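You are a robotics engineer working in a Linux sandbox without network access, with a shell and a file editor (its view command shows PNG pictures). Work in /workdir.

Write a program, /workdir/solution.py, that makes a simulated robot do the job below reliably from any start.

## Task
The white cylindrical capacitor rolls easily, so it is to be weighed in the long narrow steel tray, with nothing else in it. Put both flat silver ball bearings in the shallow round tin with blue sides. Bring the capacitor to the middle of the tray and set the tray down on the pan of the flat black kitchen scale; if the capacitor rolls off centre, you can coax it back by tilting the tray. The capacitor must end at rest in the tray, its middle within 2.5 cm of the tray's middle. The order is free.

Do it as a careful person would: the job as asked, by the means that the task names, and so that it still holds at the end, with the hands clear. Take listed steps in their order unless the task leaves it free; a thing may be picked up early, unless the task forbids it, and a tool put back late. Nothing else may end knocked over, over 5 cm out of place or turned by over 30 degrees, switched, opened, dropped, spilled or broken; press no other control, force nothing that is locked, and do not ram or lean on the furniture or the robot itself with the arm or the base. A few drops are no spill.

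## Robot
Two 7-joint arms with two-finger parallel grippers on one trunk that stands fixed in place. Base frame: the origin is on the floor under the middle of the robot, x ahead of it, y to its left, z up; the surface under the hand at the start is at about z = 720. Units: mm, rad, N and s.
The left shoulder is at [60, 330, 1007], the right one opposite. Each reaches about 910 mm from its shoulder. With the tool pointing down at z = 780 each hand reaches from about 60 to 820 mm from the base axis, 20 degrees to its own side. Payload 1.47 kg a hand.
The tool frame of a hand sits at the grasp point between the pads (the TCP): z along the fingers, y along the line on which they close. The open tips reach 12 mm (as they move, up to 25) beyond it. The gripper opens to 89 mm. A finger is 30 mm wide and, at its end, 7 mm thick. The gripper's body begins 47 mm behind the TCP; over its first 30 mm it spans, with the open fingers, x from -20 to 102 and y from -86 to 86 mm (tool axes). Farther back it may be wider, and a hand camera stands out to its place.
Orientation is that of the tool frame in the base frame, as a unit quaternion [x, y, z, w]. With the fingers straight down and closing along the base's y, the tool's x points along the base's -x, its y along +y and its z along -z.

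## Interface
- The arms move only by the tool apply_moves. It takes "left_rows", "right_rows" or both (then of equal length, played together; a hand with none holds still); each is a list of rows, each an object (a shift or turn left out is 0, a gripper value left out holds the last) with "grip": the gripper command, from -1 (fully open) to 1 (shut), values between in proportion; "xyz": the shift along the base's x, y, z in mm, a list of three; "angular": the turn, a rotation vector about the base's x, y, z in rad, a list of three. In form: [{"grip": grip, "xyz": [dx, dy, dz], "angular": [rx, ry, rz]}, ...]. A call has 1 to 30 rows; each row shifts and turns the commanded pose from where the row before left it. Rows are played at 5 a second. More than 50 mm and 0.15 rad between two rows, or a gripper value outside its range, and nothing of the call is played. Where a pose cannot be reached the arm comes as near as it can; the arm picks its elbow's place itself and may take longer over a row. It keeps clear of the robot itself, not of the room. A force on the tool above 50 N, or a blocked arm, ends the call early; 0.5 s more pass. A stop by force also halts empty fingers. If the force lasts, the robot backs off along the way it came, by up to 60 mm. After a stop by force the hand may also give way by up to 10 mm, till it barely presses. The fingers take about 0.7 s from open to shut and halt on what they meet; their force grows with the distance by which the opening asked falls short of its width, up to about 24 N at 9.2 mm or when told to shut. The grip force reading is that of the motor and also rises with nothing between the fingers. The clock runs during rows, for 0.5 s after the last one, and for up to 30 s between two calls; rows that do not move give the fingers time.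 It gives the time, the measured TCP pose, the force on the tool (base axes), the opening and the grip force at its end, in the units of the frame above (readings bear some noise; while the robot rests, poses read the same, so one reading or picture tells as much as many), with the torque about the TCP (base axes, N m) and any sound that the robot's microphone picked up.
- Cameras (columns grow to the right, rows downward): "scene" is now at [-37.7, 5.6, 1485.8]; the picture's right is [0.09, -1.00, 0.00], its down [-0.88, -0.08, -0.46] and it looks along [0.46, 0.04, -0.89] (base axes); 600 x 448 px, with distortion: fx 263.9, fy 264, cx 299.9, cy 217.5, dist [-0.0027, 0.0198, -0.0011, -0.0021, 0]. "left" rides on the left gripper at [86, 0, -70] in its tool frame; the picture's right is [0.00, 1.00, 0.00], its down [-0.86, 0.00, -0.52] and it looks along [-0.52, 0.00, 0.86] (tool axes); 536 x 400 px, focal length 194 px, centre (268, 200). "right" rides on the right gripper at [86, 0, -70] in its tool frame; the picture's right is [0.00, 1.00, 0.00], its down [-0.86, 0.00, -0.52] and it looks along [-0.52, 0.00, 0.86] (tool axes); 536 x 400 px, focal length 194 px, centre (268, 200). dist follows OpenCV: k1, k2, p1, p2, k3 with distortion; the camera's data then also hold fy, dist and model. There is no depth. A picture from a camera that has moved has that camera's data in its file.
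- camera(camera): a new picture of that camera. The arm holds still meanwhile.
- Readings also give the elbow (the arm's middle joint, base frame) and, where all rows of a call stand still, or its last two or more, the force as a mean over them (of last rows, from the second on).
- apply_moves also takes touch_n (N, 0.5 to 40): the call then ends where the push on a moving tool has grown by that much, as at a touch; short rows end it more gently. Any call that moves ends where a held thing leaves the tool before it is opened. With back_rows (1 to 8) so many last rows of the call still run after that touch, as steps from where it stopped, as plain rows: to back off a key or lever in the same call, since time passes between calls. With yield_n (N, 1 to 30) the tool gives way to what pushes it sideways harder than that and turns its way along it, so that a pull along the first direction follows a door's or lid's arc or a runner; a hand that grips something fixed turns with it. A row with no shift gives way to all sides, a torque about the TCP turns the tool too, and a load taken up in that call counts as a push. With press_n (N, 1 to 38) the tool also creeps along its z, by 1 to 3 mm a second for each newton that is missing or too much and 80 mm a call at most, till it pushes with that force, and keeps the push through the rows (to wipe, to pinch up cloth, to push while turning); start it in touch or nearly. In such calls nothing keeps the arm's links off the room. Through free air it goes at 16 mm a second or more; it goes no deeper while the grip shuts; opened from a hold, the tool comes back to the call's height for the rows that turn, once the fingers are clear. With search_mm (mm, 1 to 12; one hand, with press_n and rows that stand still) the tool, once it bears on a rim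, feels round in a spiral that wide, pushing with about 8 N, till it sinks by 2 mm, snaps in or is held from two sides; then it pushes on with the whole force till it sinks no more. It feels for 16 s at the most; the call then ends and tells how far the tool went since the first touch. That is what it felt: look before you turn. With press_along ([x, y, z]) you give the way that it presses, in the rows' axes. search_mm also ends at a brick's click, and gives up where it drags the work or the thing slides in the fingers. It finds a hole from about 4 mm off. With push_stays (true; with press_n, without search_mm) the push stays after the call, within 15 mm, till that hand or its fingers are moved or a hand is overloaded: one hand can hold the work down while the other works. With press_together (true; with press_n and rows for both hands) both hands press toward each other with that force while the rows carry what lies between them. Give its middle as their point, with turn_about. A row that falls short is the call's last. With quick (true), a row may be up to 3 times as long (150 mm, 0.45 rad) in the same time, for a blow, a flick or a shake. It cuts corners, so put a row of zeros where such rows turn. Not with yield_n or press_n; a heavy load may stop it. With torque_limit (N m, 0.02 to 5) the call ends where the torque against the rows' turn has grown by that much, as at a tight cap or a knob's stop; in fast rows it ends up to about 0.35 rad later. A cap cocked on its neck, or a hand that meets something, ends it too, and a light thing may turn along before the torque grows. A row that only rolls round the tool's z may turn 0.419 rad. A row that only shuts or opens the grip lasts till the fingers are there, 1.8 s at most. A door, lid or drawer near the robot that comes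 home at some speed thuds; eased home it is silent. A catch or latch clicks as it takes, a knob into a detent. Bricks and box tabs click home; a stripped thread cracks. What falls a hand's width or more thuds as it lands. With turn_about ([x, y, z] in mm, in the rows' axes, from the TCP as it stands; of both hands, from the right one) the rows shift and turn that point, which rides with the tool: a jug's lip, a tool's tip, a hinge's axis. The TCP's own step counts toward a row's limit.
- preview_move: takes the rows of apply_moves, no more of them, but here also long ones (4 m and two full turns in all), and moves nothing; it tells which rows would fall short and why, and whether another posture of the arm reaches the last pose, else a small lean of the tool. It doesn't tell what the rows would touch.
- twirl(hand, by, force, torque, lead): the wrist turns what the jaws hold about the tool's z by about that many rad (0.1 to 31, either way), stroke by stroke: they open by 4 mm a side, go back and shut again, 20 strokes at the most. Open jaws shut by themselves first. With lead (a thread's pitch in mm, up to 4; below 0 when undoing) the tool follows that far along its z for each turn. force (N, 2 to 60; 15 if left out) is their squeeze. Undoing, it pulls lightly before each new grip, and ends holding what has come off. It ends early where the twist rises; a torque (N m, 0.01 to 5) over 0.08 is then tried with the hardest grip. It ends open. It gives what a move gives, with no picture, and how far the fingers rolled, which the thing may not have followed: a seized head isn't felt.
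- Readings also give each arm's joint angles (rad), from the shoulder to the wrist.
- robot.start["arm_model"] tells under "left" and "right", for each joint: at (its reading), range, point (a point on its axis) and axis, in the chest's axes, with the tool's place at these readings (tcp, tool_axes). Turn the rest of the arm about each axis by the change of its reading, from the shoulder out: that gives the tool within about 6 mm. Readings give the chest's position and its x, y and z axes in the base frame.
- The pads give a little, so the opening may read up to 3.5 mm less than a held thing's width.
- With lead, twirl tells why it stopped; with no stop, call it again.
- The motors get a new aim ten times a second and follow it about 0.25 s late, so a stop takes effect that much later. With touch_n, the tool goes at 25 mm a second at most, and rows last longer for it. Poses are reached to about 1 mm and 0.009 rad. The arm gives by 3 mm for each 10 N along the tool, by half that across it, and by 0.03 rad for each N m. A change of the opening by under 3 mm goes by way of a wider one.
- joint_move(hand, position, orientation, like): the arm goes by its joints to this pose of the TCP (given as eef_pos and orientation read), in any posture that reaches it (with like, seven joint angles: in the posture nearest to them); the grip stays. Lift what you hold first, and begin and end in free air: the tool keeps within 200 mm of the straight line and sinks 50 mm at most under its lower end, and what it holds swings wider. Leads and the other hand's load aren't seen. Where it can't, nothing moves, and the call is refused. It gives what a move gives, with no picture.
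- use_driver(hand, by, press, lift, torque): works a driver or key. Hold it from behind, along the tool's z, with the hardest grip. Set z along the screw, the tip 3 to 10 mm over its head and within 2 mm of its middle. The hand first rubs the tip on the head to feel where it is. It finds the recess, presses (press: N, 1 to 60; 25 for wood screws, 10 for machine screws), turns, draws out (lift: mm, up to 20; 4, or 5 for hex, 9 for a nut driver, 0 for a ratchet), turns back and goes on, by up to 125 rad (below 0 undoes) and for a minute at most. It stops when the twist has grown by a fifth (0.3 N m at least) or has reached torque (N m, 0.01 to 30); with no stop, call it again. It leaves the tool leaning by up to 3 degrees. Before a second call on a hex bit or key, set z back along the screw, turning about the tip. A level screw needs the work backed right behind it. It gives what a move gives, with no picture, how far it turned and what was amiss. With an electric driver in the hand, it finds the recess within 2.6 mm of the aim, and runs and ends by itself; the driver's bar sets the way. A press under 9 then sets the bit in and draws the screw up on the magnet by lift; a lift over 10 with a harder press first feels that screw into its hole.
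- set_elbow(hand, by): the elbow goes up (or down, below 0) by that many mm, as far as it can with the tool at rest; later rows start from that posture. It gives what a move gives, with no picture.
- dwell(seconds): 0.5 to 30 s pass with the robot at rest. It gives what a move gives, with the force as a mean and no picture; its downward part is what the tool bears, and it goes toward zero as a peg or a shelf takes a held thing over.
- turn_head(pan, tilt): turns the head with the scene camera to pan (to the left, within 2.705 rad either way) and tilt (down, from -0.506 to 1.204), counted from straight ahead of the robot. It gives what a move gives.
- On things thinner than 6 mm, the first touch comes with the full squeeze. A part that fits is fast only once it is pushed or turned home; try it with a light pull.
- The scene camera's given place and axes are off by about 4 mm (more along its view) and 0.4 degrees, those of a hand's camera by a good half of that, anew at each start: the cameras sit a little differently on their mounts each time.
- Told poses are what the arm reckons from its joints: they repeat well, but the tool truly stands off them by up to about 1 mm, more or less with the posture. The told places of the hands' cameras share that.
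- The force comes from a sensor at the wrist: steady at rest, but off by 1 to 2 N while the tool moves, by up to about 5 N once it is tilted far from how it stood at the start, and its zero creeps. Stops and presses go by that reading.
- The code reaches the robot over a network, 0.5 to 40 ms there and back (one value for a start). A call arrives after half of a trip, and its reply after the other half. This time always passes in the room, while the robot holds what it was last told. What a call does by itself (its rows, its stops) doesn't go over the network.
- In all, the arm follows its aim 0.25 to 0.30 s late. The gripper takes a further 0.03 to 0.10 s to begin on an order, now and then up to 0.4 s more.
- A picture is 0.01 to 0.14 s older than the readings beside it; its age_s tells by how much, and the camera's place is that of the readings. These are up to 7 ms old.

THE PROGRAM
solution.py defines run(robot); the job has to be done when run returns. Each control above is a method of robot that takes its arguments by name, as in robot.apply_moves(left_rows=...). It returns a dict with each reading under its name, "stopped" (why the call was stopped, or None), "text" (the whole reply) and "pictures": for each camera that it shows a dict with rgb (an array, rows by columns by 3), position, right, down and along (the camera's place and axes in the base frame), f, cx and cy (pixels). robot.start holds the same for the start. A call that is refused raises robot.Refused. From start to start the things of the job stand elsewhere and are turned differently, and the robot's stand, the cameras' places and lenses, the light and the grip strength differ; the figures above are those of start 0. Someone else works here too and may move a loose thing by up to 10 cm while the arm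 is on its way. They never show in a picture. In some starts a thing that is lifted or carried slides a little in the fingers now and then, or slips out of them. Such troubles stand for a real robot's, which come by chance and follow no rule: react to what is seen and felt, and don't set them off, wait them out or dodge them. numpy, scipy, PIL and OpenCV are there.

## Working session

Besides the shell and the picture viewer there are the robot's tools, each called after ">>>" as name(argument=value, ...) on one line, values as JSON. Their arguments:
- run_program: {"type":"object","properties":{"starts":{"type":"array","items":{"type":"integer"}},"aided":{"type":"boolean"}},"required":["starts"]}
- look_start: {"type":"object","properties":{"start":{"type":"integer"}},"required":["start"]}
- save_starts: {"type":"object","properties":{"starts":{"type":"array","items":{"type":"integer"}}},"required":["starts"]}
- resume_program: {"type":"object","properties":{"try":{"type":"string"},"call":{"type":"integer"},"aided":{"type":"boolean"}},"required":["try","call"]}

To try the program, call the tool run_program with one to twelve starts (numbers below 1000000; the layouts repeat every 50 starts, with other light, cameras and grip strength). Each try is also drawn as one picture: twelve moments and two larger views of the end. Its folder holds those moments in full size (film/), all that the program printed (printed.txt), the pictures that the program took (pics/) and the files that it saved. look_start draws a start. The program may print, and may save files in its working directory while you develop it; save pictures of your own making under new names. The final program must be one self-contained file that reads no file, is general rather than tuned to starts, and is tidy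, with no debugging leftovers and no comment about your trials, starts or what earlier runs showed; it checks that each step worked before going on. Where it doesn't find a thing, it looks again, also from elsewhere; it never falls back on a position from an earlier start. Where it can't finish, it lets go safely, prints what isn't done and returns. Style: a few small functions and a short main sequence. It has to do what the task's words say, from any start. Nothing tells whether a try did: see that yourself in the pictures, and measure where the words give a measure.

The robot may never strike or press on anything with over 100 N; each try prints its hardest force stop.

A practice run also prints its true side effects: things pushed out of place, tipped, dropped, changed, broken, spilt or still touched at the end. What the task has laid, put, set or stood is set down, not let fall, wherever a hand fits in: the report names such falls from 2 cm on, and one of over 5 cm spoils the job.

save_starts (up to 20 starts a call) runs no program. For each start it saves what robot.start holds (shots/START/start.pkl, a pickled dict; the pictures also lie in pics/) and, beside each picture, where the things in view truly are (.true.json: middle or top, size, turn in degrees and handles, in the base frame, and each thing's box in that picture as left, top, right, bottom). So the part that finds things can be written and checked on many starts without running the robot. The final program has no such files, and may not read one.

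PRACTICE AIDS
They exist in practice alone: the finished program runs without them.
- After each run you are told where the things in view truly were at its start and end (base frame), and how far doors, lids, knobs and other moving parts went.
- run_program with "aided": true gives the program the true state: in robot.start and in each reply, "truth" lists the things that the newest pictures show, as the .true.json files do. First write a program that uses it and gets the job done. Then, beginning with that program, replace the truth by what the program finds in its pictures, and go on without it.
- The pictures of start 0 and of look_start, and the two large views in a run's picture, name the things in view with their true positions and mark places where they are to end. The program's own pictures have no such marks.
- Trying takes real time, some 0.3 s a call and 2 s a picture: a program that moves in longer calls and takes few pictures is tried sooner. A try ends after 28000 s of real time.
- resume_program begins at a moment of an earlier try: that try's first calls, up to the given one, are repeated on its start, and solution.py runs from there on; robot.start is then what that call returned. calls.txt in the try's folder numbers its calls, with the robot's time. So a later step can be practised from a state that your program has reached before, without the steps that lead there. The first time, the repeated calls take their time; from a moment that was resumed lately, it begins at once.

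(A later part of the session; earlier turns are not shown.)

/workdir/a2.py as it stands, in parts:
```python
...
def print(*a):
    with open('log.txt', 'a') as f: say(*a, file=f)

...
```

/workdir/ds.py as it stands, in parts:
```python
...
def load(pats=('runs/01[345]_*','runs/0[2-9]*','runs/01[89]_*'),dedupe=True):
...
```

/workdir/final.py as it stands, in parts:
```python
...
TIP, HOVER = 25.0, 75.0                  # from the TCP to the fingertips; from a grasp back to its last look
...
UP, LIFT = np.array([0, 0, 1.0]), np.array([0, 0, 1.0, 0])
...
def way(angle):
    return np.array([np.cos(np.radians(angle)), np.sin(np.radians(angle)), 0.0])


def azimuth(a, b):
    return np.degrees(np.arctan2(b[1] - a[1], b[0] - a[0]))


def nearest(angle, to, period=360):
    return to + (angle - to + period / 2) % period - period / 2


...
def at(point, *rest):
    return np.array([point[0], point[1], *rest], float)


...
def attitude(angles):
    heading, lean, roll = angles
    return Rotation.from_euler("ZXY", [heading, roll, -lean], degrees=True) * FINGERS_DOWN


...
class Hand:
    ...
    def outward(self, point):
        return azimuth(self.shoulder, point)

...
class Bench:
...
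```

>>> resume_program(try="037_start225", call=186)

```text
start 225: the program ran to its end; ended at 339 s after 10 calls; force stops 0; side effects: none; picture: runs/040_start225/film.png
truly, at the start (base frame, mm): ball bearing middle [789.0, -17.0, 727.0], turned 91.0 degrees; shallow liner tin middle [581.0, 46.0, 731.0], turned -95.0 degrees; ball bearing middle [791.0, -77.0, 727.0], turned 91.0 degrees; new fan capacitor middle [778.0, 104.0, 734.0], turned 91.0 degrees; steel iron tray top [789.0, 3.0, 722.0], turned 91.0 degrees; steel iron tray middle [789.0, 3.0, 727.0], turned 91.0 degrees; kitchen scale pan top [702.0, -270.0, 738.0], turned 90.0 degrees; steel varnish cup middle [535.0, -230.0, 751.0], turned 90.0 degrees; open varnish tin middle [535.0, -340.0, 763.0], turned 90.0 degrees; insulation film square middle [545.0, 270.0, 720.0], its own corners [[550.0, 254.0, 720.0], [561.0, 274.0, 720.0], [540.0, 286.0, 720.0], [529.0, 266.0, 720.0]], 100% lying open; insulation film square middle [507.0, 278.0, 720.0], its own corners [[522.0, 272.0, 720.0], [514.0, 293.0, 720.0], [492.0, 285.0, 720.0], [500.0, 263.0, 720.0]], 100% lying open; insulation film square middle [545.0, 306.0, 720.0], its own corners [[554.0, 292.0, 720.0], [559.0, 315.0, 720.0], [536.0, 320.0, 720.0], [531.0, 298.0, 720.0]], 100% lying open; fibre slot wedge middle [546.0, 139.0, 721.0], turned 88.0 degrees; fibre slot wedge middle [565.0, 135.0, 721.0], turned 80.0 degrees; fibre slot wedge middle [527.0, 135.0, 721.0], turned 96.0 degrees; fibre slot wedge middle [508.0, 139.0, 721.0], turned 104.0 degrees
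truly, at the end (base frame, mm): ball bearing middle [591.0, 28.0, 729.0], turned 174.0 degrees; shallow liner tin middle [582.0, 45.0, 731.0], turned -95.0 degrees; ball bearing middle [574.0, 61.0, 729.0], turned 16.0 degrees; new fan capacitor middle [765.0, -92.0, 745.0], turned 93.0 degrees; steel iron tray top [764.0, -91.0, 733.0], turned 93.0 degrees; steel iron tray middle [764.0, -91.0, 738.0], turned 93.0 degrees; kitchen scale pan top [702.0, -270.0, 738.0], turned 90.0 degrees; open varnish tin middle [535.0, -340.0, 763.0], turned 90.0 degrees; bearing cup middle [615.0, 478.0, 728.0], turned 90.0 degrees; insulation film square middle [545.0, 342.0, 720.0], its own corners [[558.0, 332.0, 720.0], [556.0, 355.0, 720.0], [532.0, 353.0, 720.0], [534.0, 330.0, 720.0]], 100% lying open; insulation film square middle [507.0, 350.0, 720.0], its own corners [[523.0, 353.0, 720.0], [504.0, 367.0, 720.0], [491.0, 347.0, 720.0], [509.0, 334.0, 720.0]], 100% lying open; insulation film square middle [545.0, 306.0, 720.0], its own corners [[554.0, 292.0, 720.0], [559.0, 315.0, 720.0], [536.0, 320.0, 720.0], [531.0, 298.0, 720.0]], 100% lying open; insulation film square middle [507.0, 314.0, 720.0], its own corners [[523.0, 313.0, 720.0], [509.0, 331.0, 720.0], [490.0, 316.0, 720.0], [505.0, 298.0, 720.0]], 100% lying open; small motor rotor middle [731.0, 404.0, 740.0], turned 152.0 degrees; wooden tool handle middle [647.0, 536.0, 733.0], turned -168.0 degrees; pressboard terminal plate middle [710.0, -470.0, 722.0], turned 90.0 degrees
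truly, parts that move: kitchen scale tare button slides from 0 (shut) to 2 (open) mm: -0 at the start, -0 to 0.4 on the way, 0.3 at the end
release at [array([ 774. , -218.2,  747.5])]
```

```bash
cd /workdir && cp final.py solution.py && cp final.py final_v5.py && md5sum solution.py && python3 -m pyflakes solution.py 2>&1 | head; awk 'length>120' solution.py; wc -l solution.py
```

```text
638e4232de8560cb79af86a9eb51b2a3  solution.py
python3.13: No module named pyflakes
718 solution.py
```

>>> run_program(starts=[40,41,42,43,44,45,46,47,48,49])

```text
start 40: the program ran to its end; ended at 452 s after 260 calls; force stops 0; side effects: none; picture: runs/041_start40/film.png
truly, at the start (base frame, mm): ball bearing middle [747.0, 65.0, 727.0], turned 104.0 degrees; shallow liner tin middle [559.0, 164.0, 731.0], turned -134.0 degrees; ball bearing middle [762.0, 7.0, 727.0], turned 104.0 degrees; new fan capacitor middle [708.0, 180.0, 734.0], turned 104.0 degrees; steel iron tray top [742.0, 84.0, 722.0], turned 104.0 degrees; steel iron tray middle [742.0, 84.0, 727.0], turned 104.0 degrees; kitchen scale pan top [752.0, -170.0, 738.0], turned 90.0 degrees; motor shell middle [370.0, -110.0, 734.0], turned 90.0 degrees; steel varnish cup middle [585.0, -130.0, 751.0], turned 90.0 degrees; fan rotor middle [370.0, 269.0, 743.0], turned 90.0 degrees; open varnish tin middle [585.0, -240.0, 763.0], turned 90.0 degrees; rewound round stator middle [370.0, 30.0, 738.0], turned 90.0 degrees; fibre slot wedge middle [558.0, 239.0, 721.0], turned 104.0 degrees; fibre slot wedge middle [596.0, 239.0, 721.0], turned 88.0 degrees; wiping rag middle [584.0, 23.0, 723.0], its own corners [[645.0, -41.0, 723.0], [634.0, 88.0, 723.0], [526.0, 85.0, 724.0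], [537.0, -44.0, 723.0]], 100% lying open; paint brush middle [370.0, -350.0, 728.0], turned -180.0 degrees
truly, at the end (base frame, mm): ball bearing middle [549.0, 143.0, 729.0], turned -176.0 degrees; shallow liner tin middle [557.0, 160.0, 731.0], turned -132.0 degrees; ball bearing middle [566.0, 176.0, 729.0], turned 30.0 degrees; new fan capacitor middle [754.0, -167.0, 752.0], turned 100.0 degrees; steel iron tray top [754.0, -167.0, 740.0], turned 99.0 degrees; steel iron tray middle [754.0, -167.0, 745.0], turned 99.0 degrees; kitchen scale pan top [752.0, -170.0, 738.0], turned 90.0 degrees; insulation film square middle [595.0, 406.0, 720.0], its own corners [[604.0, 392.0, 720.0], [609.0, 415.0, 720.0], [586.0, 420.0, 720.0], [581.0, 398.0, 720.0]], 100% lying open; insulation film square middle [595.0, 370.0, 720.0], its own corners [[600.0, 354.0, 720.0], [611.0, 374.0, 720.0], [590.0, 386.0, 720.0], [579.0, 366.0, 720.0]], 100% lying open; insulation film square middle [557.0, 414.0, 720.0], its own corners [[574.0, 412.0, 720.0], [559.0, 430.0, 720.0], [540.0, 416.0, 720.0], [555.0, 398.0, 720.0]], 100% lying open; insulation film square middle [557.0, 378.0, 720.0], its own corners [[572.0, 372.0, 720.0], [564.0, 393.0, 720.0], [542.0, 384.0, 720.0], [550.0, 363.0, 720.0]], 100% lying open; insulation film square middle [595.0, 442.0, 720.0], its own corners [[608.0, 431.0, 720.0], [606.0, 454.0, 720.0], [582.0, 453.0, 720.0], [584.0, 430.0, 720.0]], 100% lying open; insulation film square middle [557.0, 450.0, 720.0], its own corners [[573.0, 453.0, 720.0], [554.0, 466.0, 720.0], [541.0, 447.0, 720.0], [560.0, 434.0, 720.0]], 100% lying open; open varnish tin middle [585.0, -240.0, 763.0], turned 90.0 degrees; fibre slot wedge middle [596.0, 239.0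, 721.0], turned 88.0 degrees; fibre slot wedge middle [558.0, 239.0, 721.0], turned 104.0 degrees
truly, parts that move: kitchen scale tare button slides from 0 (shut) to 2 (open) mm: -0 at the start, -0 to -0 on the way, -0 at the end
bearings_in_tin: the tin is no longer where it was
Done.

start 41: the program ran to its end; ended at 391 s after 222 calls; force stops 0; side effects: none; picture: runs/041_start41/film.png
truly, at the start (base frame, mm): ball bearing middle [772.0, 27.0, 727.0], turned 104.0 degrees; shallow liner tin middle [523.0, 106.0, 731.0], turned -88.0 degrees; ball bearing middle [786.0, -31.0, 727.0], turned 104.0 degrees; new fan capacitor middle [734.0, 142.0, 734.0], turned 104.0 degrees; steel iron tray top [767.0, 46.0, 722.0], turned 104.0 degrees; steel iron tray middle [767.0, 46.0, 727.0], turned 104.0 degrees; kitchen scale pan top [702.0, -220.0, 738.0], turned 90.0 degrees; steel varnish cup middle [535.0, -180.0, 751.0], turned 90.0 degrees; motor shell middle [320.0, -160.0, 734.0], turned 90.0 degrees; fan rotor middle [320.0, 219.0, 743.0], turned 90.0 degrees; fibre slot wedge middle [508.0, 189.0, 721.0], turned 104.0 degrees; open varnish tin middle [535.0, -290.0, 763.0], turned 90.0 degrees; fibre slot wedge middle [527.0, 185.0, 721.0], turned 96.0 degrees; rewound round stator middle [320.0, -20.0, 738.0], turned 90.0 degrees; wiping rag middle [534.0, -27.0, 723.0], its own corners [[595.0, -90.0, 723.0], [584.0, 38.0, 723.0], [476.0, 35.0, 724.0], [487.0, -93.0, 723.0]], 100% lying open; insulation film square middle [507.0, 328.0, 720.0], its own corners [[522.0, 322.0, 720.0], [514.0, 343.0, 720.0], [492.0, 335.0, 720.0], [500.0, 313.0, 720.0]], 100% lying open
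truly, at the end (base frame, mm): ball bearing middle [511.0, 89.0, 729.0], turned 178.0 degrees; shallow liner tin middle [522.0, 104.0, 731.0], turned -88.0 degrees; ball bearing middle [533.0, 119.0, 729.0], turned -6.0 degrees; new fan capacitor middle [706.0, -216.0, 753.0], turned 88.0 degrees; steel iron tray top [700.0, -216.0, 740.0], turned 90.0 degrees; steel iron tray middle [700.0, -216.0, 745.0], turned 90.0 degrees; kitchen scale pan top [702.0, -220.0, 738.0], turned 90.0 degrees; open varnish tin middle [535.0, -290.0, 763.0], turned 90.0 degrees; insulation film square middle [545.0, 392.0, 720.0], its own corners [[558.0, 382.0, 720.0], [556.0, 405.0, 720.0], [532.0, 403.0, 720.0], [534.0, 380.0, 720.0]], 100% lying open; insulation film square middle [545.0, 356.0, 720.0], its own corners [[554.0, 342.0, 720.0], [559.0, 365.0, 720.0], [536.0, 370.0, 720.0], [531.0, 348.0, 720.0]], 100% lying open; insulation film square middle [507.0, 400.0, 720.0], its own corners [[523.0, 403.0, 720.0], [504.0, 417.0, 720.0], [491.0, 397.0, 720.0], [509.0, 384.0, 720.0]], 100% lying open; insulation film square middle [507.0, 364.0, 720.0], its own corners [[523.0, 363.0, 720.0], [509.0, 381.0, 720.0], [490.0, 366.0, 720.0], [504.0, 348.0, 720.0]], 100% lying open; insulation film square middle [545.0, 320.0, 720.0], its own corners [[550.0, 304.0, 720.0], [561.0, 324.0, 720.0], [540.0, 336.0, 720.0], [529.0, 316.0, 720.0]], 100% lying open; insulation film square middle [507.0, 328.0, 720.0], its own corners [[522.0, 322.0, 720.0], [514.0, 343.0, 720.0], [492.0, 335.0, 720.0], [500.0, 313.0, 720.0]], 100% lying open; bearing cup middle [615.0, 528.0, 728.0], turned 90.0 degrees; pressboard terminal plate middle [710.0, -420.0, 722.0], turned 90.0 degrees
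truly, parts that move: kitchen scale tare button slides from 0 (shut) to 2 (open) mm: -0 at the start, -0 to -0 on the way, -0 at the end
Done.

start 42: the program ran to its end; ended at 457 s after 264 calls; force stops 0; side effects: none; picture: runs/041_start42/film.png
truly, at the start (base frame, mm): ball bearing middle [791.0, 23.0, 727.0], turned 110.0 degrees; shallow liner tin middle [547.0, 107.0, 731.0], turned 123.0 degrees; ball bearing middle [811.0, -33.0, 727.0], turned 110.0 degrees; new fan capacitor middle [741.0, 134.0, 734.0], turned 110.0 degrees; steel iron tray top [784.0, 42.0, 722.0], turned 110.0 degrees; steel iron tray middle [784.0, 42.0, 727.0], turned 110.0 degrees; kitchen scale pan top [702.0, -220.0, 738.0], turned 90.0 degrees; fan rotor middle [320.0, 219.0, 743.0], turned 90.0 degrees; steel varnish cup middle [535.0, -180.0, 751.0], turned 90.0 degrees; fibre slot wedge middle [508.0, 189.0, 721.0], turned 104.0 degrees; motor shell middle [320.0, -160.0, 734.0], turned 90.0 degrees; open varnish tin middle [535.0, -290.0, 763.0], turned 90.0 degrees; rewound round stator middle [320.0, -20.0, 738.0], turned 90.0 degrees; wiping rag middle [534.0, -27.0, 723.0], its own corners [[595.0, -91.0, 723.0], [584.0, 38.0, 723.0], [476.0, 35.0, 724.0], [487.0, -94.0, 723.0]], 100% lying open; insulation film square middle [507.0, 328.0, 720.0], its own corners [[522.0, 322.0, 720.0], [514.0, 343.0, 720.0], [492.0, 334.0, 720.0], [500.0, 313.0, 720.0]], 100% lying open; insulation film square middle [545.0, 320.0, 720.0], its own corners [[550.0, 304.0, 720.0], [561.0, 324.0, 720.0], [540.0, 336.0, 720.0], [529.0, 316.0, 720.0]], 100% lying open
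truly, at the end (base frame, mm): ball bearing middle [537.0, 87.0, 729.0], turned -156.0 degrees; shallow liner tin middle [546.0, 104.0, 731.0], turned 124.0 degrees; ball bearing middle [556.0, 119.0, 729.0], turned 10.0 degrees; new fan capacitor middle [699.0, -217.0, 752.0], turned 90.0 degrees; steel iron tray top [701.0, -217.0, 740.0], turned 90.0 degrees; steel iron tray middle [701.0, -217.0, 745.0], turned 90.0 degrees; kitchen scale pan top [702.0, -220.0, 738.0], turned 90.0 degrees; open varnish tin middle [535.0, -290.0, 763.0], turned 90.0 degrees; insulation film square middle [545.0, 392.0, 720.0], its own corners [[558.0, 381.0, 720.0], [556.0, 404.0, 720.0], [532.0, 403.0, 720.0], [534.0, 380.0, 720.0]], 100% lying open; insulation film square middle [545.0, 356.0, 720.0], its own corners [[554.0, 342.0, 720.0], [559.0, 365.0, 720.0], [536.0, 370.0, 720.0], [531.0, 348.0, 720.0]], 100% lying open; insulation film square middle [507.0, 400.0, 720.0], its own corners [[523.0, 403.0, 720.0], [504.0, 416.0, 720.0], [491.0, 397.0, 720.0], [510.0, 384.0, 720.0]], 100% lying open; insulation film square middle [507.0, 364.0, 720.0], its own corners [[524.0, 362.0, 720.0], [509.0, 380.0, 720.0], [490.0, 366.0, 720.0], [505.0, 348.0, 720.0]], 100% lying open; insulation film square middle [545.0, 320.0, 720.0], its own corners [[550.0, 304.0, 720.0], [561.0, 324.0, 720.0], [540.0, 336.0, 720.0], [529.0, 316.0, 720.0]], 100% lying open; insulation film square middle [507.0, 328.0, 720.0], its own corners [[522.0, 322.0, 720.0], [514.0, 343.0, 720.0], [492.0, 334.0, 720.0], [500.0, 313.0, 720.0]], 100% lying open; bearing cup middle [615.0, 528.0, 728.0], turned 90.0 degrees; pressboard terminal plate middle [710.0, -420.0, 722.0], turned 90.0 degrees
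truly, parts that move: kitchen scale tare button slides from 0 (shut) to 2 (open) mm: -0 at the start, -0 to -0 on the way, -0 at the end
bearings_in_tin: the tin is no longer where it was
Done.

start 43: the program ran to its end; ended at 499 s after 297 calls; force stops 0; side effects: none; picture: runs/041_start43/film.png
truly, at the start (base frame, mm): ball bearing middle [730.0, 60.0, 727.0], turned 47.0 degrees; shallow liner tin middle [535.0, 110.0, 731.0], turned 90.0 degrees; ball bearing middle [689.0, 16.0, 727.0], turned 47.0 degrees; new fan capacitor middle [807.0, 154.0, 734.0], turned 47.0 degrees; steel iron tray top [744.0, 74.0, 722.0], turned 47.0 degrees; steel iron tray middle [744.0, 74.0, 727.0], turned 47.0 degrees; kitchen scale pan top [702.0, -220.0, 738.0], turned 90.0 degrees; fibre slot wedge middle [508.0, 189.0, 721.0], turned 104.0 degrees; fibre slot wedge middle [527.0, 185.0, 721.0], turned 96.0 degrees; fibre slot wedge middle [546.0, 189.0, 721.0], turned 88.0 degrees; insulation film square middle [507.0, 328.0, 720.0], its own corners [[522.0, 322.0, 720.0], [514.0, 343.0, 720.0], [492.0, 335.0, 720.0], [500.0, 313.0, 720.0]], 100% lying open; insulation film square middle [545.0, 320.0, 720.0], its own corners [[550.0, 304.0, 720.0], [561.0, 324.0, 720.0], [540.0, 336.0, 720.0], [529.0, 316.0, 720.0]], 100% lying open; fibre slot wedge middle [565.0, 185.0, 721.0], turned 80.0 degrees; fan rotor middle [320.0, 219.0, 743.0], turned 90.0 degrees; insulation film square middle [507.0, 364.0, 720.0], its own corners [[523.0, 363.0, 720.0], [509.0, 381.0, 720.0], [490.0, 366.0, 720.0], [504.0, 348.0, 720.0]], 100% lying open; insulation film square middle [545.0, 356.0, 720.0], its own corners [[554.0, 342.0, 720.0],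 [559.0, 365.0, 720.0], [536.0, 370.0, 720.0], [531.0, 348.0, 720.0]], 100% lying open
truly, at the end (base frame, mm): ball bearing middle [523.0, 94.0, 729.0], turned 113.0 degrees; shallow liner tin middle [534.0, 109.0, 731.0], turned 90.0 degrees; ball bearing middle [545.0, 124.0, 729.0], turned -2.0 degrees; new fan capacitor middle [701.0, -219.0, 753.0], turned 100.0 degrees; steel iron tray top [702.0, -218.0, 740.0], turned 100.0 degrees; steel iron tray middle [702.0, -218.0, 745.0], turned 100.0 degrees; kitchen scale pan top [702.0, -220.0, 738.0], turned 90.0 degrees; open varnish tin middle [535.0, -290.0, 763.0], turned 90.0 degrees; insulation film square middle [545.0, 392.0, 720.0], its own corners [[558.0, 382.0, 720.0], [556.0, 405.0, 720.0], [532.0, 403.0, 720.0], [534.0, 380.0, 720.0]], 100% lying open; insulation film square middle [545.0, 356.0, 720.0], its own corners [[554.0, 342.0, 720.0], [559.0, 365.0, 720.0], [536.0, 370.0, 720.0], [531.0, 348.0, 720.0]], 100% lying open; insulation film square middle [507.0, 400.0, 720.0], its own corners [[523.0, 403.0, 720.0], [504.0, 417.0, 720.0], [491.0, 397.0, 720.0], [509.0, 384.0, 720.0]], 100% lying open; insulation film square middle [507.0, 364.0, 720.0], its own corners [[523.0, 363.0, 720.0], [509.0, 381.0, 720.0], [490.0, 366.0, 720.0], [504.0, 348.0, 720.0]], 100% lying open; insulation film square middle [545.0, 320.0, 720.0], its own corners [[550.0, 304.0, 720.0], [561.0, 324.0, 720.0], [540.0, 336.0, 720.0], [529.0, 316.0, 720.0]], 100% lying open; insulation film square middle [507.0, 328.0, 720.0], its own corners [[522.0, 322.0, 720.0], [514.0, 343.0, 720.0], [492.0, 335.0, 720.0], [500.0, 313.0, 720.0]], 100% lying open; bearing cup middle [615.0, 528.0, 728.0], turned 90.0 degrees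; pressboard terminal plate middle [710.0, -420.0, 722.0], turned 90.0 degrees
truly, parts that move: kitchen scale tare button slides from 0 (shut) to 2 (open) mm: -0 at the start, -0 to -0 on the way, -0 at the end; vice jaw slides from 0 (shut) to 80 (open) mm: 0 at the start, 0 to 0 on the way, 0 at the end
Done.

start 44: the program ran to its end; ended at 446 s after 265 calls; force stops 0; side effects: none; picture: runs/041_start44/film.png
truly, at the start (base frame, mm): ball bearing middle [679.0, 53.0, 727.0], turned 91.0 degrees; shallow liner tin middle [469.0, 115.0, 731.0], turned 58.0 degrees; ball bearing middle [681.0, -7.0, 727.0], turned 91.0 degrees; new fan capacitor middle [668.0, 174.0, 734.0], turned 91.0 degrees; steel iron tray top [679.0, 73.0, 722.0], turned 91.0 degrees; steel iron tray middle [679.0, 73.0, 727.0], turned 91.0 degrees; kitchen scale pan top [702.0, -220.0, 738.0], turned 90.0 degrees; insulation film square middle [545.0, 320.0, 720.0], its own corners [[550.0, 304.0, 720.0], [561.0, 324.0, 720.0], [540.0, 336.0, 720.0], [529.0, 316.0, 720.0]], 100% lying open; insulation film square middle [545.0, 356.0, 720.0], its own corners [[554.0, 342.0, 720.0], [559.0, 365.0, 720.0], [536.0, 370.0, 720.0], [531.0, 348.0, 720.0]], 100% lying open; insulation film square middle [507.0, 328.0, 720.0], its own corners [[522.0, 322.0, 720.0], [514.0, 343.0, 720.0], [492.0, 334.0, 720.0], [500.0, 313.0, 720.0]], 100% lying open; insulation film square middle [507.0, 364.0, 720.0], its own corners [[524.0, 362.0, 720.0], [509.0, 380.0, 720.0], [490.0, 366.0, 720.0], [505.0, 348.0, 720.0]], 100% lying open; insulation film square middle [545.0, 392.0, 720.0], its own corners [[558.0, 381.0, 720.0], [556.0, 404.0, 720.0], [532.0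, 403.0, 720.0], [534.0, 380.0, 720.0]], 100% lying open; steel varnish cup middle [535.0, -180.0, 751.0], turned 90.0 degrees; insulation film square middle [507.0, 400.0, 720.0], its own corners [[523.0, 403.0, 720.0], [504.0, 416.0, 720.0], [491.0, 397.0, 720.0], [510.0, 384.0, 720.0]], 100% lying open; fibre slot wedge middle [546.0, 189.0, 721.0], turned 88.0 degrees; fibre slot wedge middle [508.0, 189.0, 721.0], turned 104.0 degrees
truly, at the end (base frame, mm): ball bearing middle [459.0, 97.0, 729.0], turned 178.0 degrees; shallow liner tin middle [470.0, 113.0, 731.0], turned 59.0 degrees; ball bearing middle [478.0, 127.0, 729.0], turned -25.0 degrees; new fan capacitor middle [703.0, -216.0, 752.0], turned 100.0 degrees; steel iron tray top [704.0, -217.0, 740.0], turned 100.0 degrees; steel iron tray middle [704.0, -217.0, 745.0], turned 100.0 degrees; kitchen scale pan top [702.0, -220.0, 738.0], turned 90.0 degrees; open varnish tin middle [535.0, -290.0, 763.0], turned 90.0 degrees; insulation film square middle [545.0, 392.0, 720.0], its own corners [[558.0, 381.0, 720.0], [556.0, 404.0, 720.0], [532.0, 403.0, 720.0], [534.0, 380.0, 720.0]], 100% lying open; insulation film square middle [545.0, 356.0, 720.0], its own corners [[554.0, 342.0, 720.0], [559.0, 365.0, 720.0], [536.0, 370.0, 720.0], [531.0, 348.0, 720.0]], 100% lying open; insulation film square middle [507.0, 400.0, 720.0], its own corners [[523.0, 403.0, 720.0], [504.0, 416.0, 720.0], [491.0, 397.0, 720.0], [510.0, 384.0, 720.0]], 100% lying open; insulation film square middle [507.0, 364.0, 720.0], its own corners [[524.0, 362.0, 720.0], [509.0, 380.0, 720.0], [490.0, 366.0, 720.0], [505.0, 348.0, 720.0]], 100% lying open; insulation film square middle [545.0, 320.0, 720.0], its own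 corners [[550.0, 304.0, 720.0], [561.0, 324.0, 720.0], [540.0, 336.0, 720.0], [529.0, 316.0, 720.0]], 100% lying open; insulation film square middle [507.0, 328.0, 720.0], its own corners [[522.0, 322.0, 720.0], [514.0, 343.0, 720.0], [492.0, 334.0, 720.0], [500.0, 313.0, 720.0]], 100% lying open; bearing cup middle [615.0, 528.0, 728.0], turned 90.0 degrees; pressboard terminal plate middle [710.0, -420.0, 722.0], turned 90.0 degrees
truly, parts that move: kitchen scale tare button slides from 0 (shut) to 2 (open) mm: -0 at the start, -0 to -0 on the way, -0 at the end; vice jaw slides from 0 (shut) to 80 (open) mm: 0 at the start, 0 to 0 on the way, 0 at the end
Done.

start 45: the program ran to its end; ended at 435 s after 263 calls; force stops 0; side effects: none; picture: runs/041_start45/film.png
truly, at the start (base frame, mm): ball bearing middle [695.0, 53.0, 727.0], turned 109.0 degrees; shallow liner tin middle [432.0, 144.0, 731.0], turned -119.0 degrees; ball bearing middle [715.0, -3.0, 727.0], turned 109.0 degrees; new fan capacitor middle [648.0, 165.0, 734.0], turned 109.0 degrees; steel iron tray top [689.0, 72.0, 722.0], turned 109.0 degrees; steel iron tray middle [689.0, 72.0, 727.0], turned 109.0 degrees; kitchen scale pan top [702.0, -220.0, 738.0], turned 90.0 degrees; insulation film square middle [507.0, 328.0, 720.0], its own corners [[522.0, 322.0, 720.0], [514.0, 343.0, 720.0], [492.0, 335.0, 720.0], [500.0, 313.0, 720.0]], 100% lying open; fibre slot wedge middle [508.0, 189.0, 721.0], turned 104.0 degrees; insulation film square middle [545.0, 320.0, 720.0], its own corners [[550.0, 304.0, 720.0], [561.0, 324.0, 720.0], [540.0, 336.0, 720.0], [529.0, 316.0, 720.0]], 100% lying open; insulation film square middle [507.0, 364.0,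 720.0], its own corners [[523.0, 363.0, 720.0], [509.0, 381.0, 720.0], [490.0, 366.0, 720.0], [504.0, 348.0, 720.0]], 100% lying open; fibre slot wedge middle [527.0, 185.0, 721.0], turned 96.0 degrees; fan rotor middle [320.0, 219.0, 743.0], turned 90.0 degrees; steel varnish cup middle [535.0, -180.0, 751.0], turned 90.0 degrees; fibre slot wedge middle [546.0, 189.0, 721.0], turned 88.0 degrees; insulation film square middle [545.0, 356.0, 720.0], its own corners [[554.0, 342.0, 720.0], [559.0, 365.0, 720.0], [536.0, 370.0, 720.0], [531.0, 348.0, 720.0]], 100% lying open
truly, at the end (base frame, mm): ball bearing middle [424.0, 123.0, 729.0], turned -161.0 degrees; shallow liner tin middle [432.0, 141.0, 731.0], turned -119.0 degrees; ball bearing middle [440.0, 155.0, 729.0], turned 30.0 degrees; new fan capacitor middle [702.0, -218.0, 752.0], turned 90.0 degrees; steel iron tray top [702.0, -217.0, 740.0], turned 90.0 degrees; steel iron tray middle [702.0, -217.0, 745.0], turned 90.0 degrees; kitchen scale pan top [702.0, -220.0, 738.0], turned 90.0 degrees; open varnish tin middle [535.0, -290.0, 763.0], turned 90.0 degrees; insulation film square middle [545.0, 392.0, 720.0], its own corners [[558.0, 382.0, 720.0], [556.0, 405.0, 720.0], [532.0, 403.0, 720.0], [534.0, 380.0, 720.0]], 100% lying open; insulation film square middle [545.0, 356.0, 720.0], its own corners [[554.0, 342.0, 720.0], [559.0, 365.0, 720.0], [536.0, 370.0, 720.0], [531.0, 348.0, 720.0]], 100% lying open; insulation film square middle [507.0, 400.0, 720.0], its own corners [[523.0, 403.0, 720.0], [504.0, 417.0, 720.0], [491.0, 397.0, 720.0], [509.0, 384.0, 720.0]], 100% lying open; insulation film square middle [507.0, 364.0, 720.0], its own corners [[523.0, 363.0, 720.0], [509.0, 381.0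, 720.0], [490.0, 366.0, 720.0], [504.0, 348.0, 720.0]], 100% lying open; insulation film square middle [545.0, 320.0, 720.0], its own corners [[550.0, 304.0, 720.0], [561.0, 324.0, 720.0], [540.0, 336.0, 720.0], [529.0, 316.0, 720.0]], 100% lying open; insulation film square middle [507.0, 328.0, 720.0], its own corners [[522.0, 322.0, 720.0], [514.0, 343.0, 720.0], [492.0, 335.0, 720.0], [500.0, 313.0, 720.0]], 100% lying open; bearing cup middle [615.0, 528.0, 728.0], turned 90.0 degrees; pressboard terminal plate middle [710.0, -420.0, 722.0], turned 90.0 degrees
truly, parts that move: kitchen scale tare button slides from 0 (shut) to 2 (open) mm: -0 at the start, -0 to -0 on the way, -0 at the end
Done.

start 46: the program ran to its end; ended at 481 s after 287 calls; force stops 0; side effects: none; picture: runs/041_start46/film.png
truly, at the start (base frame, mm): ball bearing middle [748.0, 46.0, 727.0], turned 117.0 degrees; shallow liner tin middle [504.0, 109.0, 731.0], turned -135.0 degrees; ball bearing middle [776.0, -8.0, 727.0], turned 117.0 degrees; new fan capacitor middle [685.0, 149.0, 734.0], turned 117.0 degrees; steel iron tray top [739.0, 63.0, 722.0], turned 117.0 degrees; steel iron tray middle [739.0, 63.0, 727.0], turned 117.0 degrees; kitchen scale pan top [702.0, -220.0, 738.0], turned 90.0 degrees; fan rotor middle [320.0, 219.0, 743.0], turned 90.0 degrees; fibre slot wedge middle [508.0, 189.0, 721.0], turned 104.0 degrees; fibre slot wedge middle [527.0, 185.0, 721.0], turned 96.0 degrees; insulation film square middle [507.0, 328.0, 720.0], its own corners [[522.0, 322.0, 720.0], [514.0, 343.0, 720.0], [492.0, 335.0, 720.0], [500.0, 313.0, 720.0]], 100% lying open; insulation film square middle [545.0, 320.0, 720.0], its own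 corners [[550.0, 304.0, 720.0], [561.0, 324.0, 720.0], [540.0, 336.0, 720.0], [529.0, 316.0, 720.0]], 100% lying open; fibre slot wedge middle [565.0, 185.0, 721.0], turned 80.0 degrees; insulation film square middle [507.0, 364.0, 720.0], its own corners [[523.0, 363.0, 720.0], [509.0, 381.0, 720.0], [490.0, 366.0, 720.0], [504.0, 348.0, 720.0]], 100% lying open; insulation film square middle [545.0, 356.0, 720.0], its own corners [[554.0, 342.0, 720.0], [559.0, 365.0, 720.0], [536.0, 370.0, 720.0], [531.0, 348.0, 720.0]], 100% lying open; steel varnish cup middle [535.0, -180.0, 751.0], turned 90.0 degrees
truly, at the end (base frame, mm): ball bearing middle [487.0, 95.0, 729.0], turned -177.0 degrees; shallow liner tin middle [501.0, 109.0, 731.0], turned -135.0 degrees; ball bearing middle [513.0, 120.0, 729.0], turned 11.0 degrees; new fan capacitor middle [705.0, -216.0, 753.0], turned 89.0 degrees; steel iron tray top [705.0, -217.0, 740.0], turned 89.0 degrees; steel iron tray middle [705.0, -217.0, 745.0], turned 89.0 degrees; kitchen scale pan top [702.0, -220.0, 738.0], turned 90.0 degrees; open varnish tin middle [535.0, -290.0, 763.0], turned 90.0 degrees; insulation film square middle [545.0, 392.0, 720.0], its own corners [[558.0, 382.0, 720.0], [556.0, 405.0, 720.0], [532.0, 403.0, 720.0], [534.0, 380.0, 720.0]], 100% lying open; insulation film square middle [545.0, 356.0, 720.0], its own corners [[554.0, 342.0, 720.0], [559.0, 365.0, 720.0], [536.0, 370.0, 720.0], [531.0, 348.0, 720.0]], 100% lying open; insulation film square middle [507.0, 400.0, 720.0], its own corners [[523.0, 403.0, 720.0], [504.0, 417.0, 720.0], [491.0, 397.0, 720.0], [509.0, 384.0, 720.0]], 100% lying open; insulation film square middle [507.0, 364.0, 720.0], its own corners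 [[523.0, 363.0, 720.0], [509.0, 381.0, 720.0], [490.0, 366.0, 720.0], [504.0, 348.0, 720.0]], 100% lying open; insulation film square middle [545.0, 320.0, 720.0], its own corners [[550.0, 304.0, 720.0], [561.0, 324.0, 720.0], [540.0, 336.0, 720.0], [529.0, 316.0, 720.0]], 100% lying open; insulation film square middle [507.0, 328.0, 720.0], its own corners [[522.0, 322.0, 720.0], [514.0, 343.0, 720.0], [492.0, 335.0, 720.0], [500.0, 313.0, 720.0]], 100% lying open; bearing cup middle [615.0, 528.0, 728.0], turned 90.0 degrees; pressboard terminal plate middle [710.0, -420.0, 722.0], turned 90.0 degrees
truly, parts that move: kitchen scale tare button slides from 0 (shut) to 2 (open) mm: -0 at the start, -0 to -0 on the way, -0 at the end
Done.

start 47: the program ran to its end; ended at 520 s after 294 calls; force stops 0; side effects: none; picture: runs/041_start47/film.png
truly, at the start (base frame, mm): ball bearing middle [826.0, 49.0, 727.0], turned 101.0 degrees; shallow liner tin middle [525.0, 96.0, 731.0], turned 12.0 degrees; ball bearing middle [837.0, -10.0, 727.0], turned 101.0 degrees; new fan capacitor middle [795.0, 166.0, 734.0], turned 101.0 degrees; steel iron tray top [822.0, 68.0, 722.0], turned 101.0 degrees; steel iron tray middle [822.0, 68.0, 727.0], turned 101.0 degrees; kitchen scale pan top [752.0, -220.0, 738.0], turned 90.0 degrees; fan rotor middle [370.0, 219.0, 743.0], turned 90.0 degrees; motor shell middle [370.0, -160.0, 734.0], turned 90.0 degrees; steel varnish cup middle [585.0, -180.0, 751.0], turned 90.0 degrees; open varnish tin middle [585.0, -290.0, 763.0], turned 90.0 degrees; rewound round stator middle [370.0, -20.0, 738.0], turned 90.0 degrees; insulation film square middle [557.0, 328.0, 720.0], its own corners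 [[572.0, 322.0, 720.0], [564.0, 343.0, 720.0], [542.0, 335.0, 720.0], [550.0, 313.0, 720.0]], 100% lying open; insulation film square middle [595.0, 320.0, 720.0], its own corners [[600.0, 304.0, 720.0], [611.0, 324.0, 720.0], [590.0, 336.0, 720.0], [579.0, 316.0, 720.0]], 100% lying open; insulation film square middle [557.0, 364.0, 720.0], its own corners [[573.0, 363.0, 720.0], [559.0, 381.0, 720.0], [540.0, 366.0, 720.0], [554.0, 348.0, 720.0]], 100% lying open; wiping rag middle [584.0, -27.0, 723.0], its own corners [[645.0, -90.0, 723.0], [634.0, 38.0, 723.0], [526.0, 35.0, 724.0], [537.0, -93.0, 723.0]], 100% lying open
truly, at the end (base frame, mm): ball bearing middle [516.0, 78.0, 729.0], turned 169.0 degrees; shallow liner tin middle [526.0, 95.0, 731.0], turned 11.0 degrees; ball bearing middle [538.0, 108.0, 729.0], turned -30.0 degrees; new fan capacitor middle [754.0, -219.0, 753.0], turned 110.0 degrees; steel iron tray top [752.0, -220.0, 740.0], turned 110.0 degrees; steel iron tray middle [752.0, -220.0, 745.0], turned 110.0 degrees; kitchen scale pan top [752.0, -220.0, 738.0], turned 90.0 degrees; open varnish tin middle [585.0, -290.0, 763.0], turned 90.0 degrees; insulation film square middle [595.0, 392.0, 720.0], its own corners [[608.0, 382.0, 720.0], [606.0, 405.0, 720.0], [582.0, 403.0, 720.0], [584.0, 380.0, 720.0]], 100% lying open; insulation film square middle [557.0, 400.0, 720.0], its own corners [[573.0, 403.0, 720.0], [554.0, 417.0, 720.0], [541.0, 397.0, 720.0], [559.0, 384.0, 720.0]], 100% lying open; insulation film square middle [595.0, 356.0, 720.0], its own corners [[604.0, 342.0, 720.0], [609.0, 365.0, 720.0], [586.0, 370.0, 720.0], [581.0, 348.0, 720.0]], 100% lying open; insulation film square middle [557.0, 364.0, 720.0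], its own corners [[573.0, 363.0, 720.0], [559.0, 381.0, 720.0], [540.0, 366.0, 720.0], [554.0, 348.0, 720.0]], 100% lying open; insulation film square middle [557.0, 328.0, 720.0], its own corners [[572.0, 322.0, 720.0], [564.0, 343.0, 720.0], [542.0, 335.0, 720.0], [550.0, 313.0, 720.0]], 100% lying open; insulation film square middle [595.0, 320.0, 720.0], its own corners [[600.0, 304.0, 720.0], [611.0, 324.0, 720.0], [590.0, 336.0, 720.0], [579.0, 316.0, 720.0]], 100% lying open; bearing cup middle [665.0, 528.0, 728.0], turned 90.0 degrees; pressboard terminal plate middle [760.0, -420.0, 722.0], turned 90.0 degrees
truly, parts that move: kitchen scale tare button slides from 0 (shut) to 2 (open) mm: -0 at the start, -0 to -0 on the way, -0 at the end; vice jaw slides from 0 (shut) to 80 (open) mm: 0 at the start, 0 to 0 on the way, 0 at the end
tray_on_scale: stopped in row 5 (right hand): the held thing left the tool; the commanded pose is now the measured one
Done.

start 48: the program ran to its end; ended at 509 s after 297 calls; force stops 0; side effects: none; picture: runs/041_start48/film.png
truly, at the start (base frame, mm): ball bearing middle [756.0, 65.0, 727.0], turned 45.0 degrees; shallow liner tin middle [554.0, 98.0, 731.0], turned 119.0 degrees; ball bearing middle [713.0, 23.0, 727.0], turned 45.0 degrees; new fan capacitor middle [836.0, 156.0, 734.0], turned 45.0 degrees; steel iron tray top [770.0, 79.0, 722.0], turned 45.0 degrees; steel iron tray middle [770.0, 79.0, 727.0], turned 45.0 degrees; kitchen scale pan top [702.0, -220.0, 738.0], turned 90.0 degrees; fibre slot wedge middle [508.0, 189.0, 721.0], turned 104.0 degrees; fibre slot wedge middle [527.0, 185.0, 721.0], turned 96.0 degrees; fibre slot wedge middle [546.0, 189.0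, 721.0], turned 88.0 degrees; fibre slot wedge middle [565.0, 185.0, 721.0], turned 80.0 degrees; insulation film square middle [507.0, 328.0, 720.0], its own corners [[522.0, 322.0, 720.0], [514.0, 343.0, 720.0], [492.0, 334.0, 720.0], [500.0, 313.0, 720.0]], 100% lying open; insulation film square middle [545.0, 320.0, 720.0], its own corners [[550.0, 304.0, 720.0], [561.0, 324.0, 720.0], [540.0, 336.0, 720.0], [529.0, 316.0, 720.0]], 100% lying open; steel varnish cup middle [535.0, -180.0, 751.0], turned 90.0 degrees; fan rotor middle [320.0, 219.0, 743.0], turned 90.0 degrees; insulation film square middle [507.0, 364.0, 720.0], its own corners [[524.0, 362.0, 720.0], [509.0, 380.0, 720.0], [490.0, 366.0, 720.0], [505.0, 348.0, 720.0]], 100% lying open
truly, at the end (base frame, mm): ball bearing middle [541.0, 80.0, 729.0], turned 110.0 degrees; shallow liner tin middle [552.0, 95.0, 731.0], turned 119.0 degrees; ball bearing middle [563.0, 107.0, 729.0], turned -50.0 degrees; new fan capacitor middle [699.0, -218.0, 753.0], turned 101.0 degrees; steel iron tray top [702.0, -218.0, 740.0], turned 100.0 degrees; steel iron tray middle [702.0, -218.0, 745.0], turned 100.0 degrees; kitchen scale pan top [702.0, -220.0, 738.0], turned 90.0 degrees; open varnish tin middle [535.0, -290.0, 763.0], turned 90.0 degrees; insulation film square middle [545.0, 392.0, 720.0], its own corners [[558.0, 381.0, 720.0], [556.0, 404.0, 720.0], [532.0, 403.0, 720.0], [534.0, 380.0, 720.0]], 100% lying open; insulation film square middle [545.0, 356.0, 720.0], its own corners [[554.0, 342.0, 720.0], [559.0, 365.0, 720.0], [536.0, 370.0, 720.0], [531.0, 348.0, 720.0]], 100% lying open; insulation film square middle [507.0, 400.0, 720.0], its own corners [[523.0, 403.0, 720.0], [504.0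, 416.0, 720.0], [491.0, 397.0, 720.0], [510.0, 384.0, 720.0]], 100% lying open; insulation film square middle [507.0, 364.0, 720.0], its own corners [[524.0, 362.0, 720.0], [509.0, 380.0, 720.0], [490.0, 366.0, 720.0], [505.0, 348.0, 720.0]], 100% lying open; insulation film square middle [545.0, 320.0, 720.0], its own corners [[550.0, 304.0, 720.0], [561.0, 324.0, 720.0], [540.0, 336.0, 720.0], [529.0, 316.0, 720.0]], 100% lying open; insulation film square middle [507.0, 328.0, 720.0], its own corners [[522.0, 322.0, 720.0], [514.0, 343.0, 720.0], [492.0, 334.0, 720.0], [500.0, 313.0, 720.0]], 100% lying open; bearing cup middle [615.0, 528.0, 728.0], turned 90.0 degrees; pressboard terminal plate middle [710.0, -420.0, 722.0], turned 90.0 degrees
truly, parts that move: kitchen scale tare button slides from 0 (shut) to 2 (open) mm: -0 at the start, -0 to -0 on the way, -0 at the end; vice jaw slides from 0 (shut) to 80 (open) mm: 0 at the start, 0 to 0 on the way, 0 at the end
tray_on_scale: the fingers lost their hold
Done.

start 49: the program ran to its end; ended at 401 s after 241 calls; force stops 0; side effects: none; picture: runs/041_start49/film.png
truly, at the start (base frame, mm): ball bearing middle [757.0, 82.0, 727.0], turned 95.0 degrees; shallow liner tin middle [459.0, 154.0, 731.0], turned 94.0 degrees; ball bearing middle [762.0, 23.0, 727.0], turned 95.0 degrees; new fan capacitor middle [738.0, 202.0, 734.0], turned 95.0 degrees; steel iron tray top [755.0, 102.0, 722.0], turned 95.0 degrees; steel iron tray middle [755.0, 102.0, 727.0], turned 95.0 degrees; kitchen scale pan top [702.0, -170.0, 738.0], turned 90.0 degrees; steel varnish cup middle [535.0, -130.0, 751.0], turned 90.0 degrees; open varnish tin middle [535.0, -240.0, 763.0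], turned 90.0 degrees; fan rotor middle [320.0, 269.0, 743.0], turned 90.0 degrees; motor shell middle [320.0, -110.0, 734.0], turned 90.0 degrees; wiping rag middle [534.0, 23.0, 723.0], its own corners [[595.0, -40.0, 723.0], [584.0, 88.0, 723.0], [476.0, 85.0, 724.0], [487.0, -43.0, 723.0]], 100% lying open; rewound round stator middle [320.0, 30.0, 738.0], turned 90.0 degrees; fibre slot wedge middle [508.0, 239.0, 721.0], turned 104.0 degrees; insulation film square middle [507.0, 378.0, 720.0], its own corners [[522.0, 372.0, 720.0], [514.0, 393.0, 720.0], [492.0, 385.0, 720.0], [500.0, 363.0, 720.0]], 100% lying open; insulation film square middle [545.0, 370.0, 720.0], its own corners [[550.0, 354.0, 720.0], [561.0, 374.0, 720.0], [540.0, 386.0, 720.0], [529.0, 366.0, 720.0]], 100% lying open
truly, at the end (base frame, mm): ball bearing middle [445.0, 139.0, 729.0], turned 170.0 degrees; shallow liner tin middle [456.0, 153.0, 731.0], turned 95.0 degrees; ball bearing middle [469.0, 167.0, 729.0], turned -7.0 degrees; new fan capacitor middle [700.0, -170.0, 753.0], turned 90.0 degrees; steel iron tray top [703.0, -169.0, 740.0], turned 90.0 degrees; steel iron tray middle [703.0, -169.0, 745.0], turned 90.0 degrees; kitchen scale pan top [702.0, -170.0, 738.0], turned 90.0 degrees; insulation film square middle [545.0, 406.0, 720.0], its own corners [[554.0, 392.0, 720.0], [559.0, 415.0, 720.0], [536.0, 420.0, 720.0], [531.0, 398.0, 720.0]], 100% lying open; insulation film square middle [545.0, 370.0, 720.0], its own corners [[550.0, 354.0, 720.0], [561.0, 374.0, 720.0], [540.0, 386.0, 720.0], [529.0, 366.0, 720.0]], 100% lying open; insulation film square middle [545.0, 442.0, 720.0], its own corners [[558.0, 432.0, 720.0], [556.0, 455.0, 720.0], [532.0,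 453.0, 720.0], [534.0, 430.0, 720.0]], 100% lying open; insulation film square middle [507.0, 414.0, 720.0], its own corners [[523.0, 413.0, 720.0], [509.0, 431.0, 720.0], [490.0, 416.0, 720.0], [504.0, 398.0, 720.0]], 100% lying open; insulation film square middle [507.0, 378.0, 720.0], its own corners [[522.0, 372.0, 720.0], [514.0, 393.0, 720.0], [492.0, 385.0, 720.0], [500.0, 363.0, 720.0]], 100% lying open; insulation film square middle [507.0, 450.0, 720.0], its own corners [[523.0, 453.0, 720.0], [504.0, 467.0, 720.0], [491.0, 447.0, 720.0], [509.0, 434.0, 720.0]], 100% lying open; open varnish tin middle [535.0, -240.0, 763.0], turned 90.0 degrees; pressboard terminal plate middle [710.0, -370.0, 722.0], turned 90.0 degrees; small motor rotor middle [731.0, 504.0, 740.0], turned 152.0 degrees
truly, parts that move: kitchen scale tare button slides from 0 (shut) to 2 (open) mm: -0 at the start, -0 to -0 on the way, -0 at the end
Done.
```

```bash
cd /workdir && ls runs/041_start40/pics | grep png | tr '\n' ' '; echo; cat runs/041_start40/pics/$(ls runs/041_start40/pics | grep json | sed -n 20p); echo; python3 - <<'E'
import json,glob,numpy as np
for s in (40,42):
    for f in sorted(glob.glob(f'/workdir/runs/041_start{s}/pics/*.json')):
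        d=json.load(open(f))
        if 'position' in d and d['position'][2]<900: print(s,f.split('/')[-1],np.round(d['position']),np.round(d['along'],2))
E
```

```text
000_left.png 000_right.png 000_scene.png 008_left.png 013_right.png 015_right.png 018_right.png 020_right.png 023_right.png 028_left.png 030_left.png 033_left.png 035_left.png 038_left.png 040_left.png 043_left.png 046_left.png 048_left.png 053_left.png 059_right.png 064_left.png 069_left.png 071_left.png 075_left.png 084_left.png 093_left.png 103_left.png 108_left.png 110_left.png 116_right.png 124_right.png 136_left.png 140_left.png 143_left.png 146_left.png 154_left.png 170_left.png 174_right.png 179_left.png 181_left.png 183_left.png 186_left.png 202_right.png 206_left.png 208_left.png 211_left.png 214_left.png 218_left.png 219_right.png 252_right.png 254_right.png 256_right.png 258_right.png 261_right.png 274_right.png 276_right.png 279_right.png 284_left.png 288_right.png 290_right.png 292_right.png 294_right.png 297_right.png 
{"position": [711.9, -175.9, 981.3], "right": [0.2287, -0.9734, 0.0007], "down": [-0.9673, -0.2272, 0.1126], "along": [-0.1095, -0.0264, -0.9937], "f": 194.3, "cx": 268.0, "cy": 200.0, "age_s": 0.077}
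40 084_left.json [566. 177. 864.] [-0.19 -0.33 -0.93]
40 124_right.json [682.  97. 874.] [-0.18  0.14 -0.97]
40 154_left.json [554. 154. 873.] [ 0.12  0.25 -0.96]
42 084_left.json [543.  99. 879.] [-0.1  -0.15 -0.98]
42 125_right.json [657.  64. 884.] [-0.04  0.06 -1.  ]
42 157_right.json [657.  64. 884.] [-0.04  0.06 -1.  ]
```

```bash
cd /workdir && python3 - <<'E'
from PIL import Image
fs=['runs/041_start40/pics/124_right.png','runs/041_start42/pics/125_right.png','runs/041_start42/pics/157_right.png','runs/041_start40/pics/154_left.png']
im=Image.new('RGB',(1072,800))
for i,f in enumerate(fs): im.paste(Image.open(f),(536*(i%2),400*(i//2)))
im.save('v/a.png')
E
```

```text
(no output)
```

View /workdir/v/a.png

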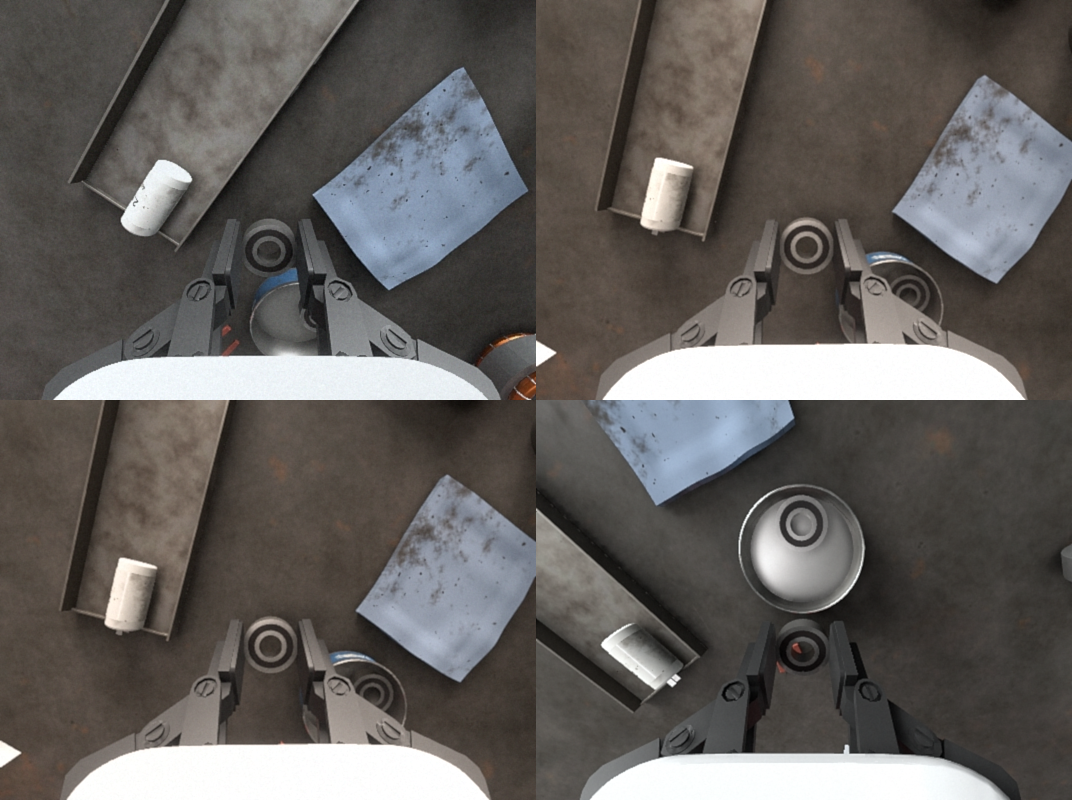

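```bash
cd /workdir && cat > r6.py <<'E'
from final import *
import pickle
class R:
    start=pickle.load(open('shots/0/start.pkl','rb'))
    class Refused(Exception): pass
b=Bench(R)
def wd(hand,tip,angles):
    axis=attitude(angles).apply(UP); w=tip-(247+TIP)*axis-hand.shoulder; a=w@axis
    return round(np.hypot(np.sqrt(w@w-a*a)-76,a))
for name,tin,first,lean in (('40',(557,160),(549,143),15),('42',(546,104),(537,87),27)):
    h=b.right; tin=at(tin,720); o=h.outward(tin); ac=nearest(azimuth(tin,first),o); hd=np.clip(ac,o-130,o+130)
    print(name,'look',wd(h,at(tin,758)-60*way(hd),(hd,lean,0)),'lay',wd(h,at(tin,735)-11*way(ac),(hd,9,0)),'limit 635')
E
python3 r6.py; grep -h SHORT runs/0[23]*/log.txt | cut -c1-170 | head -20
```

```text
40 look 714 lay 661 limit 635
42 look 711 lay 615 limit 635
    SHORT right [752.5,-218.9,815] [-69.6,-0.2,5.7] [1.1,0.5,3.5] [0.3, 0.9, -0.2, 1.2, 0.2, 1.0, 1.3] []
```

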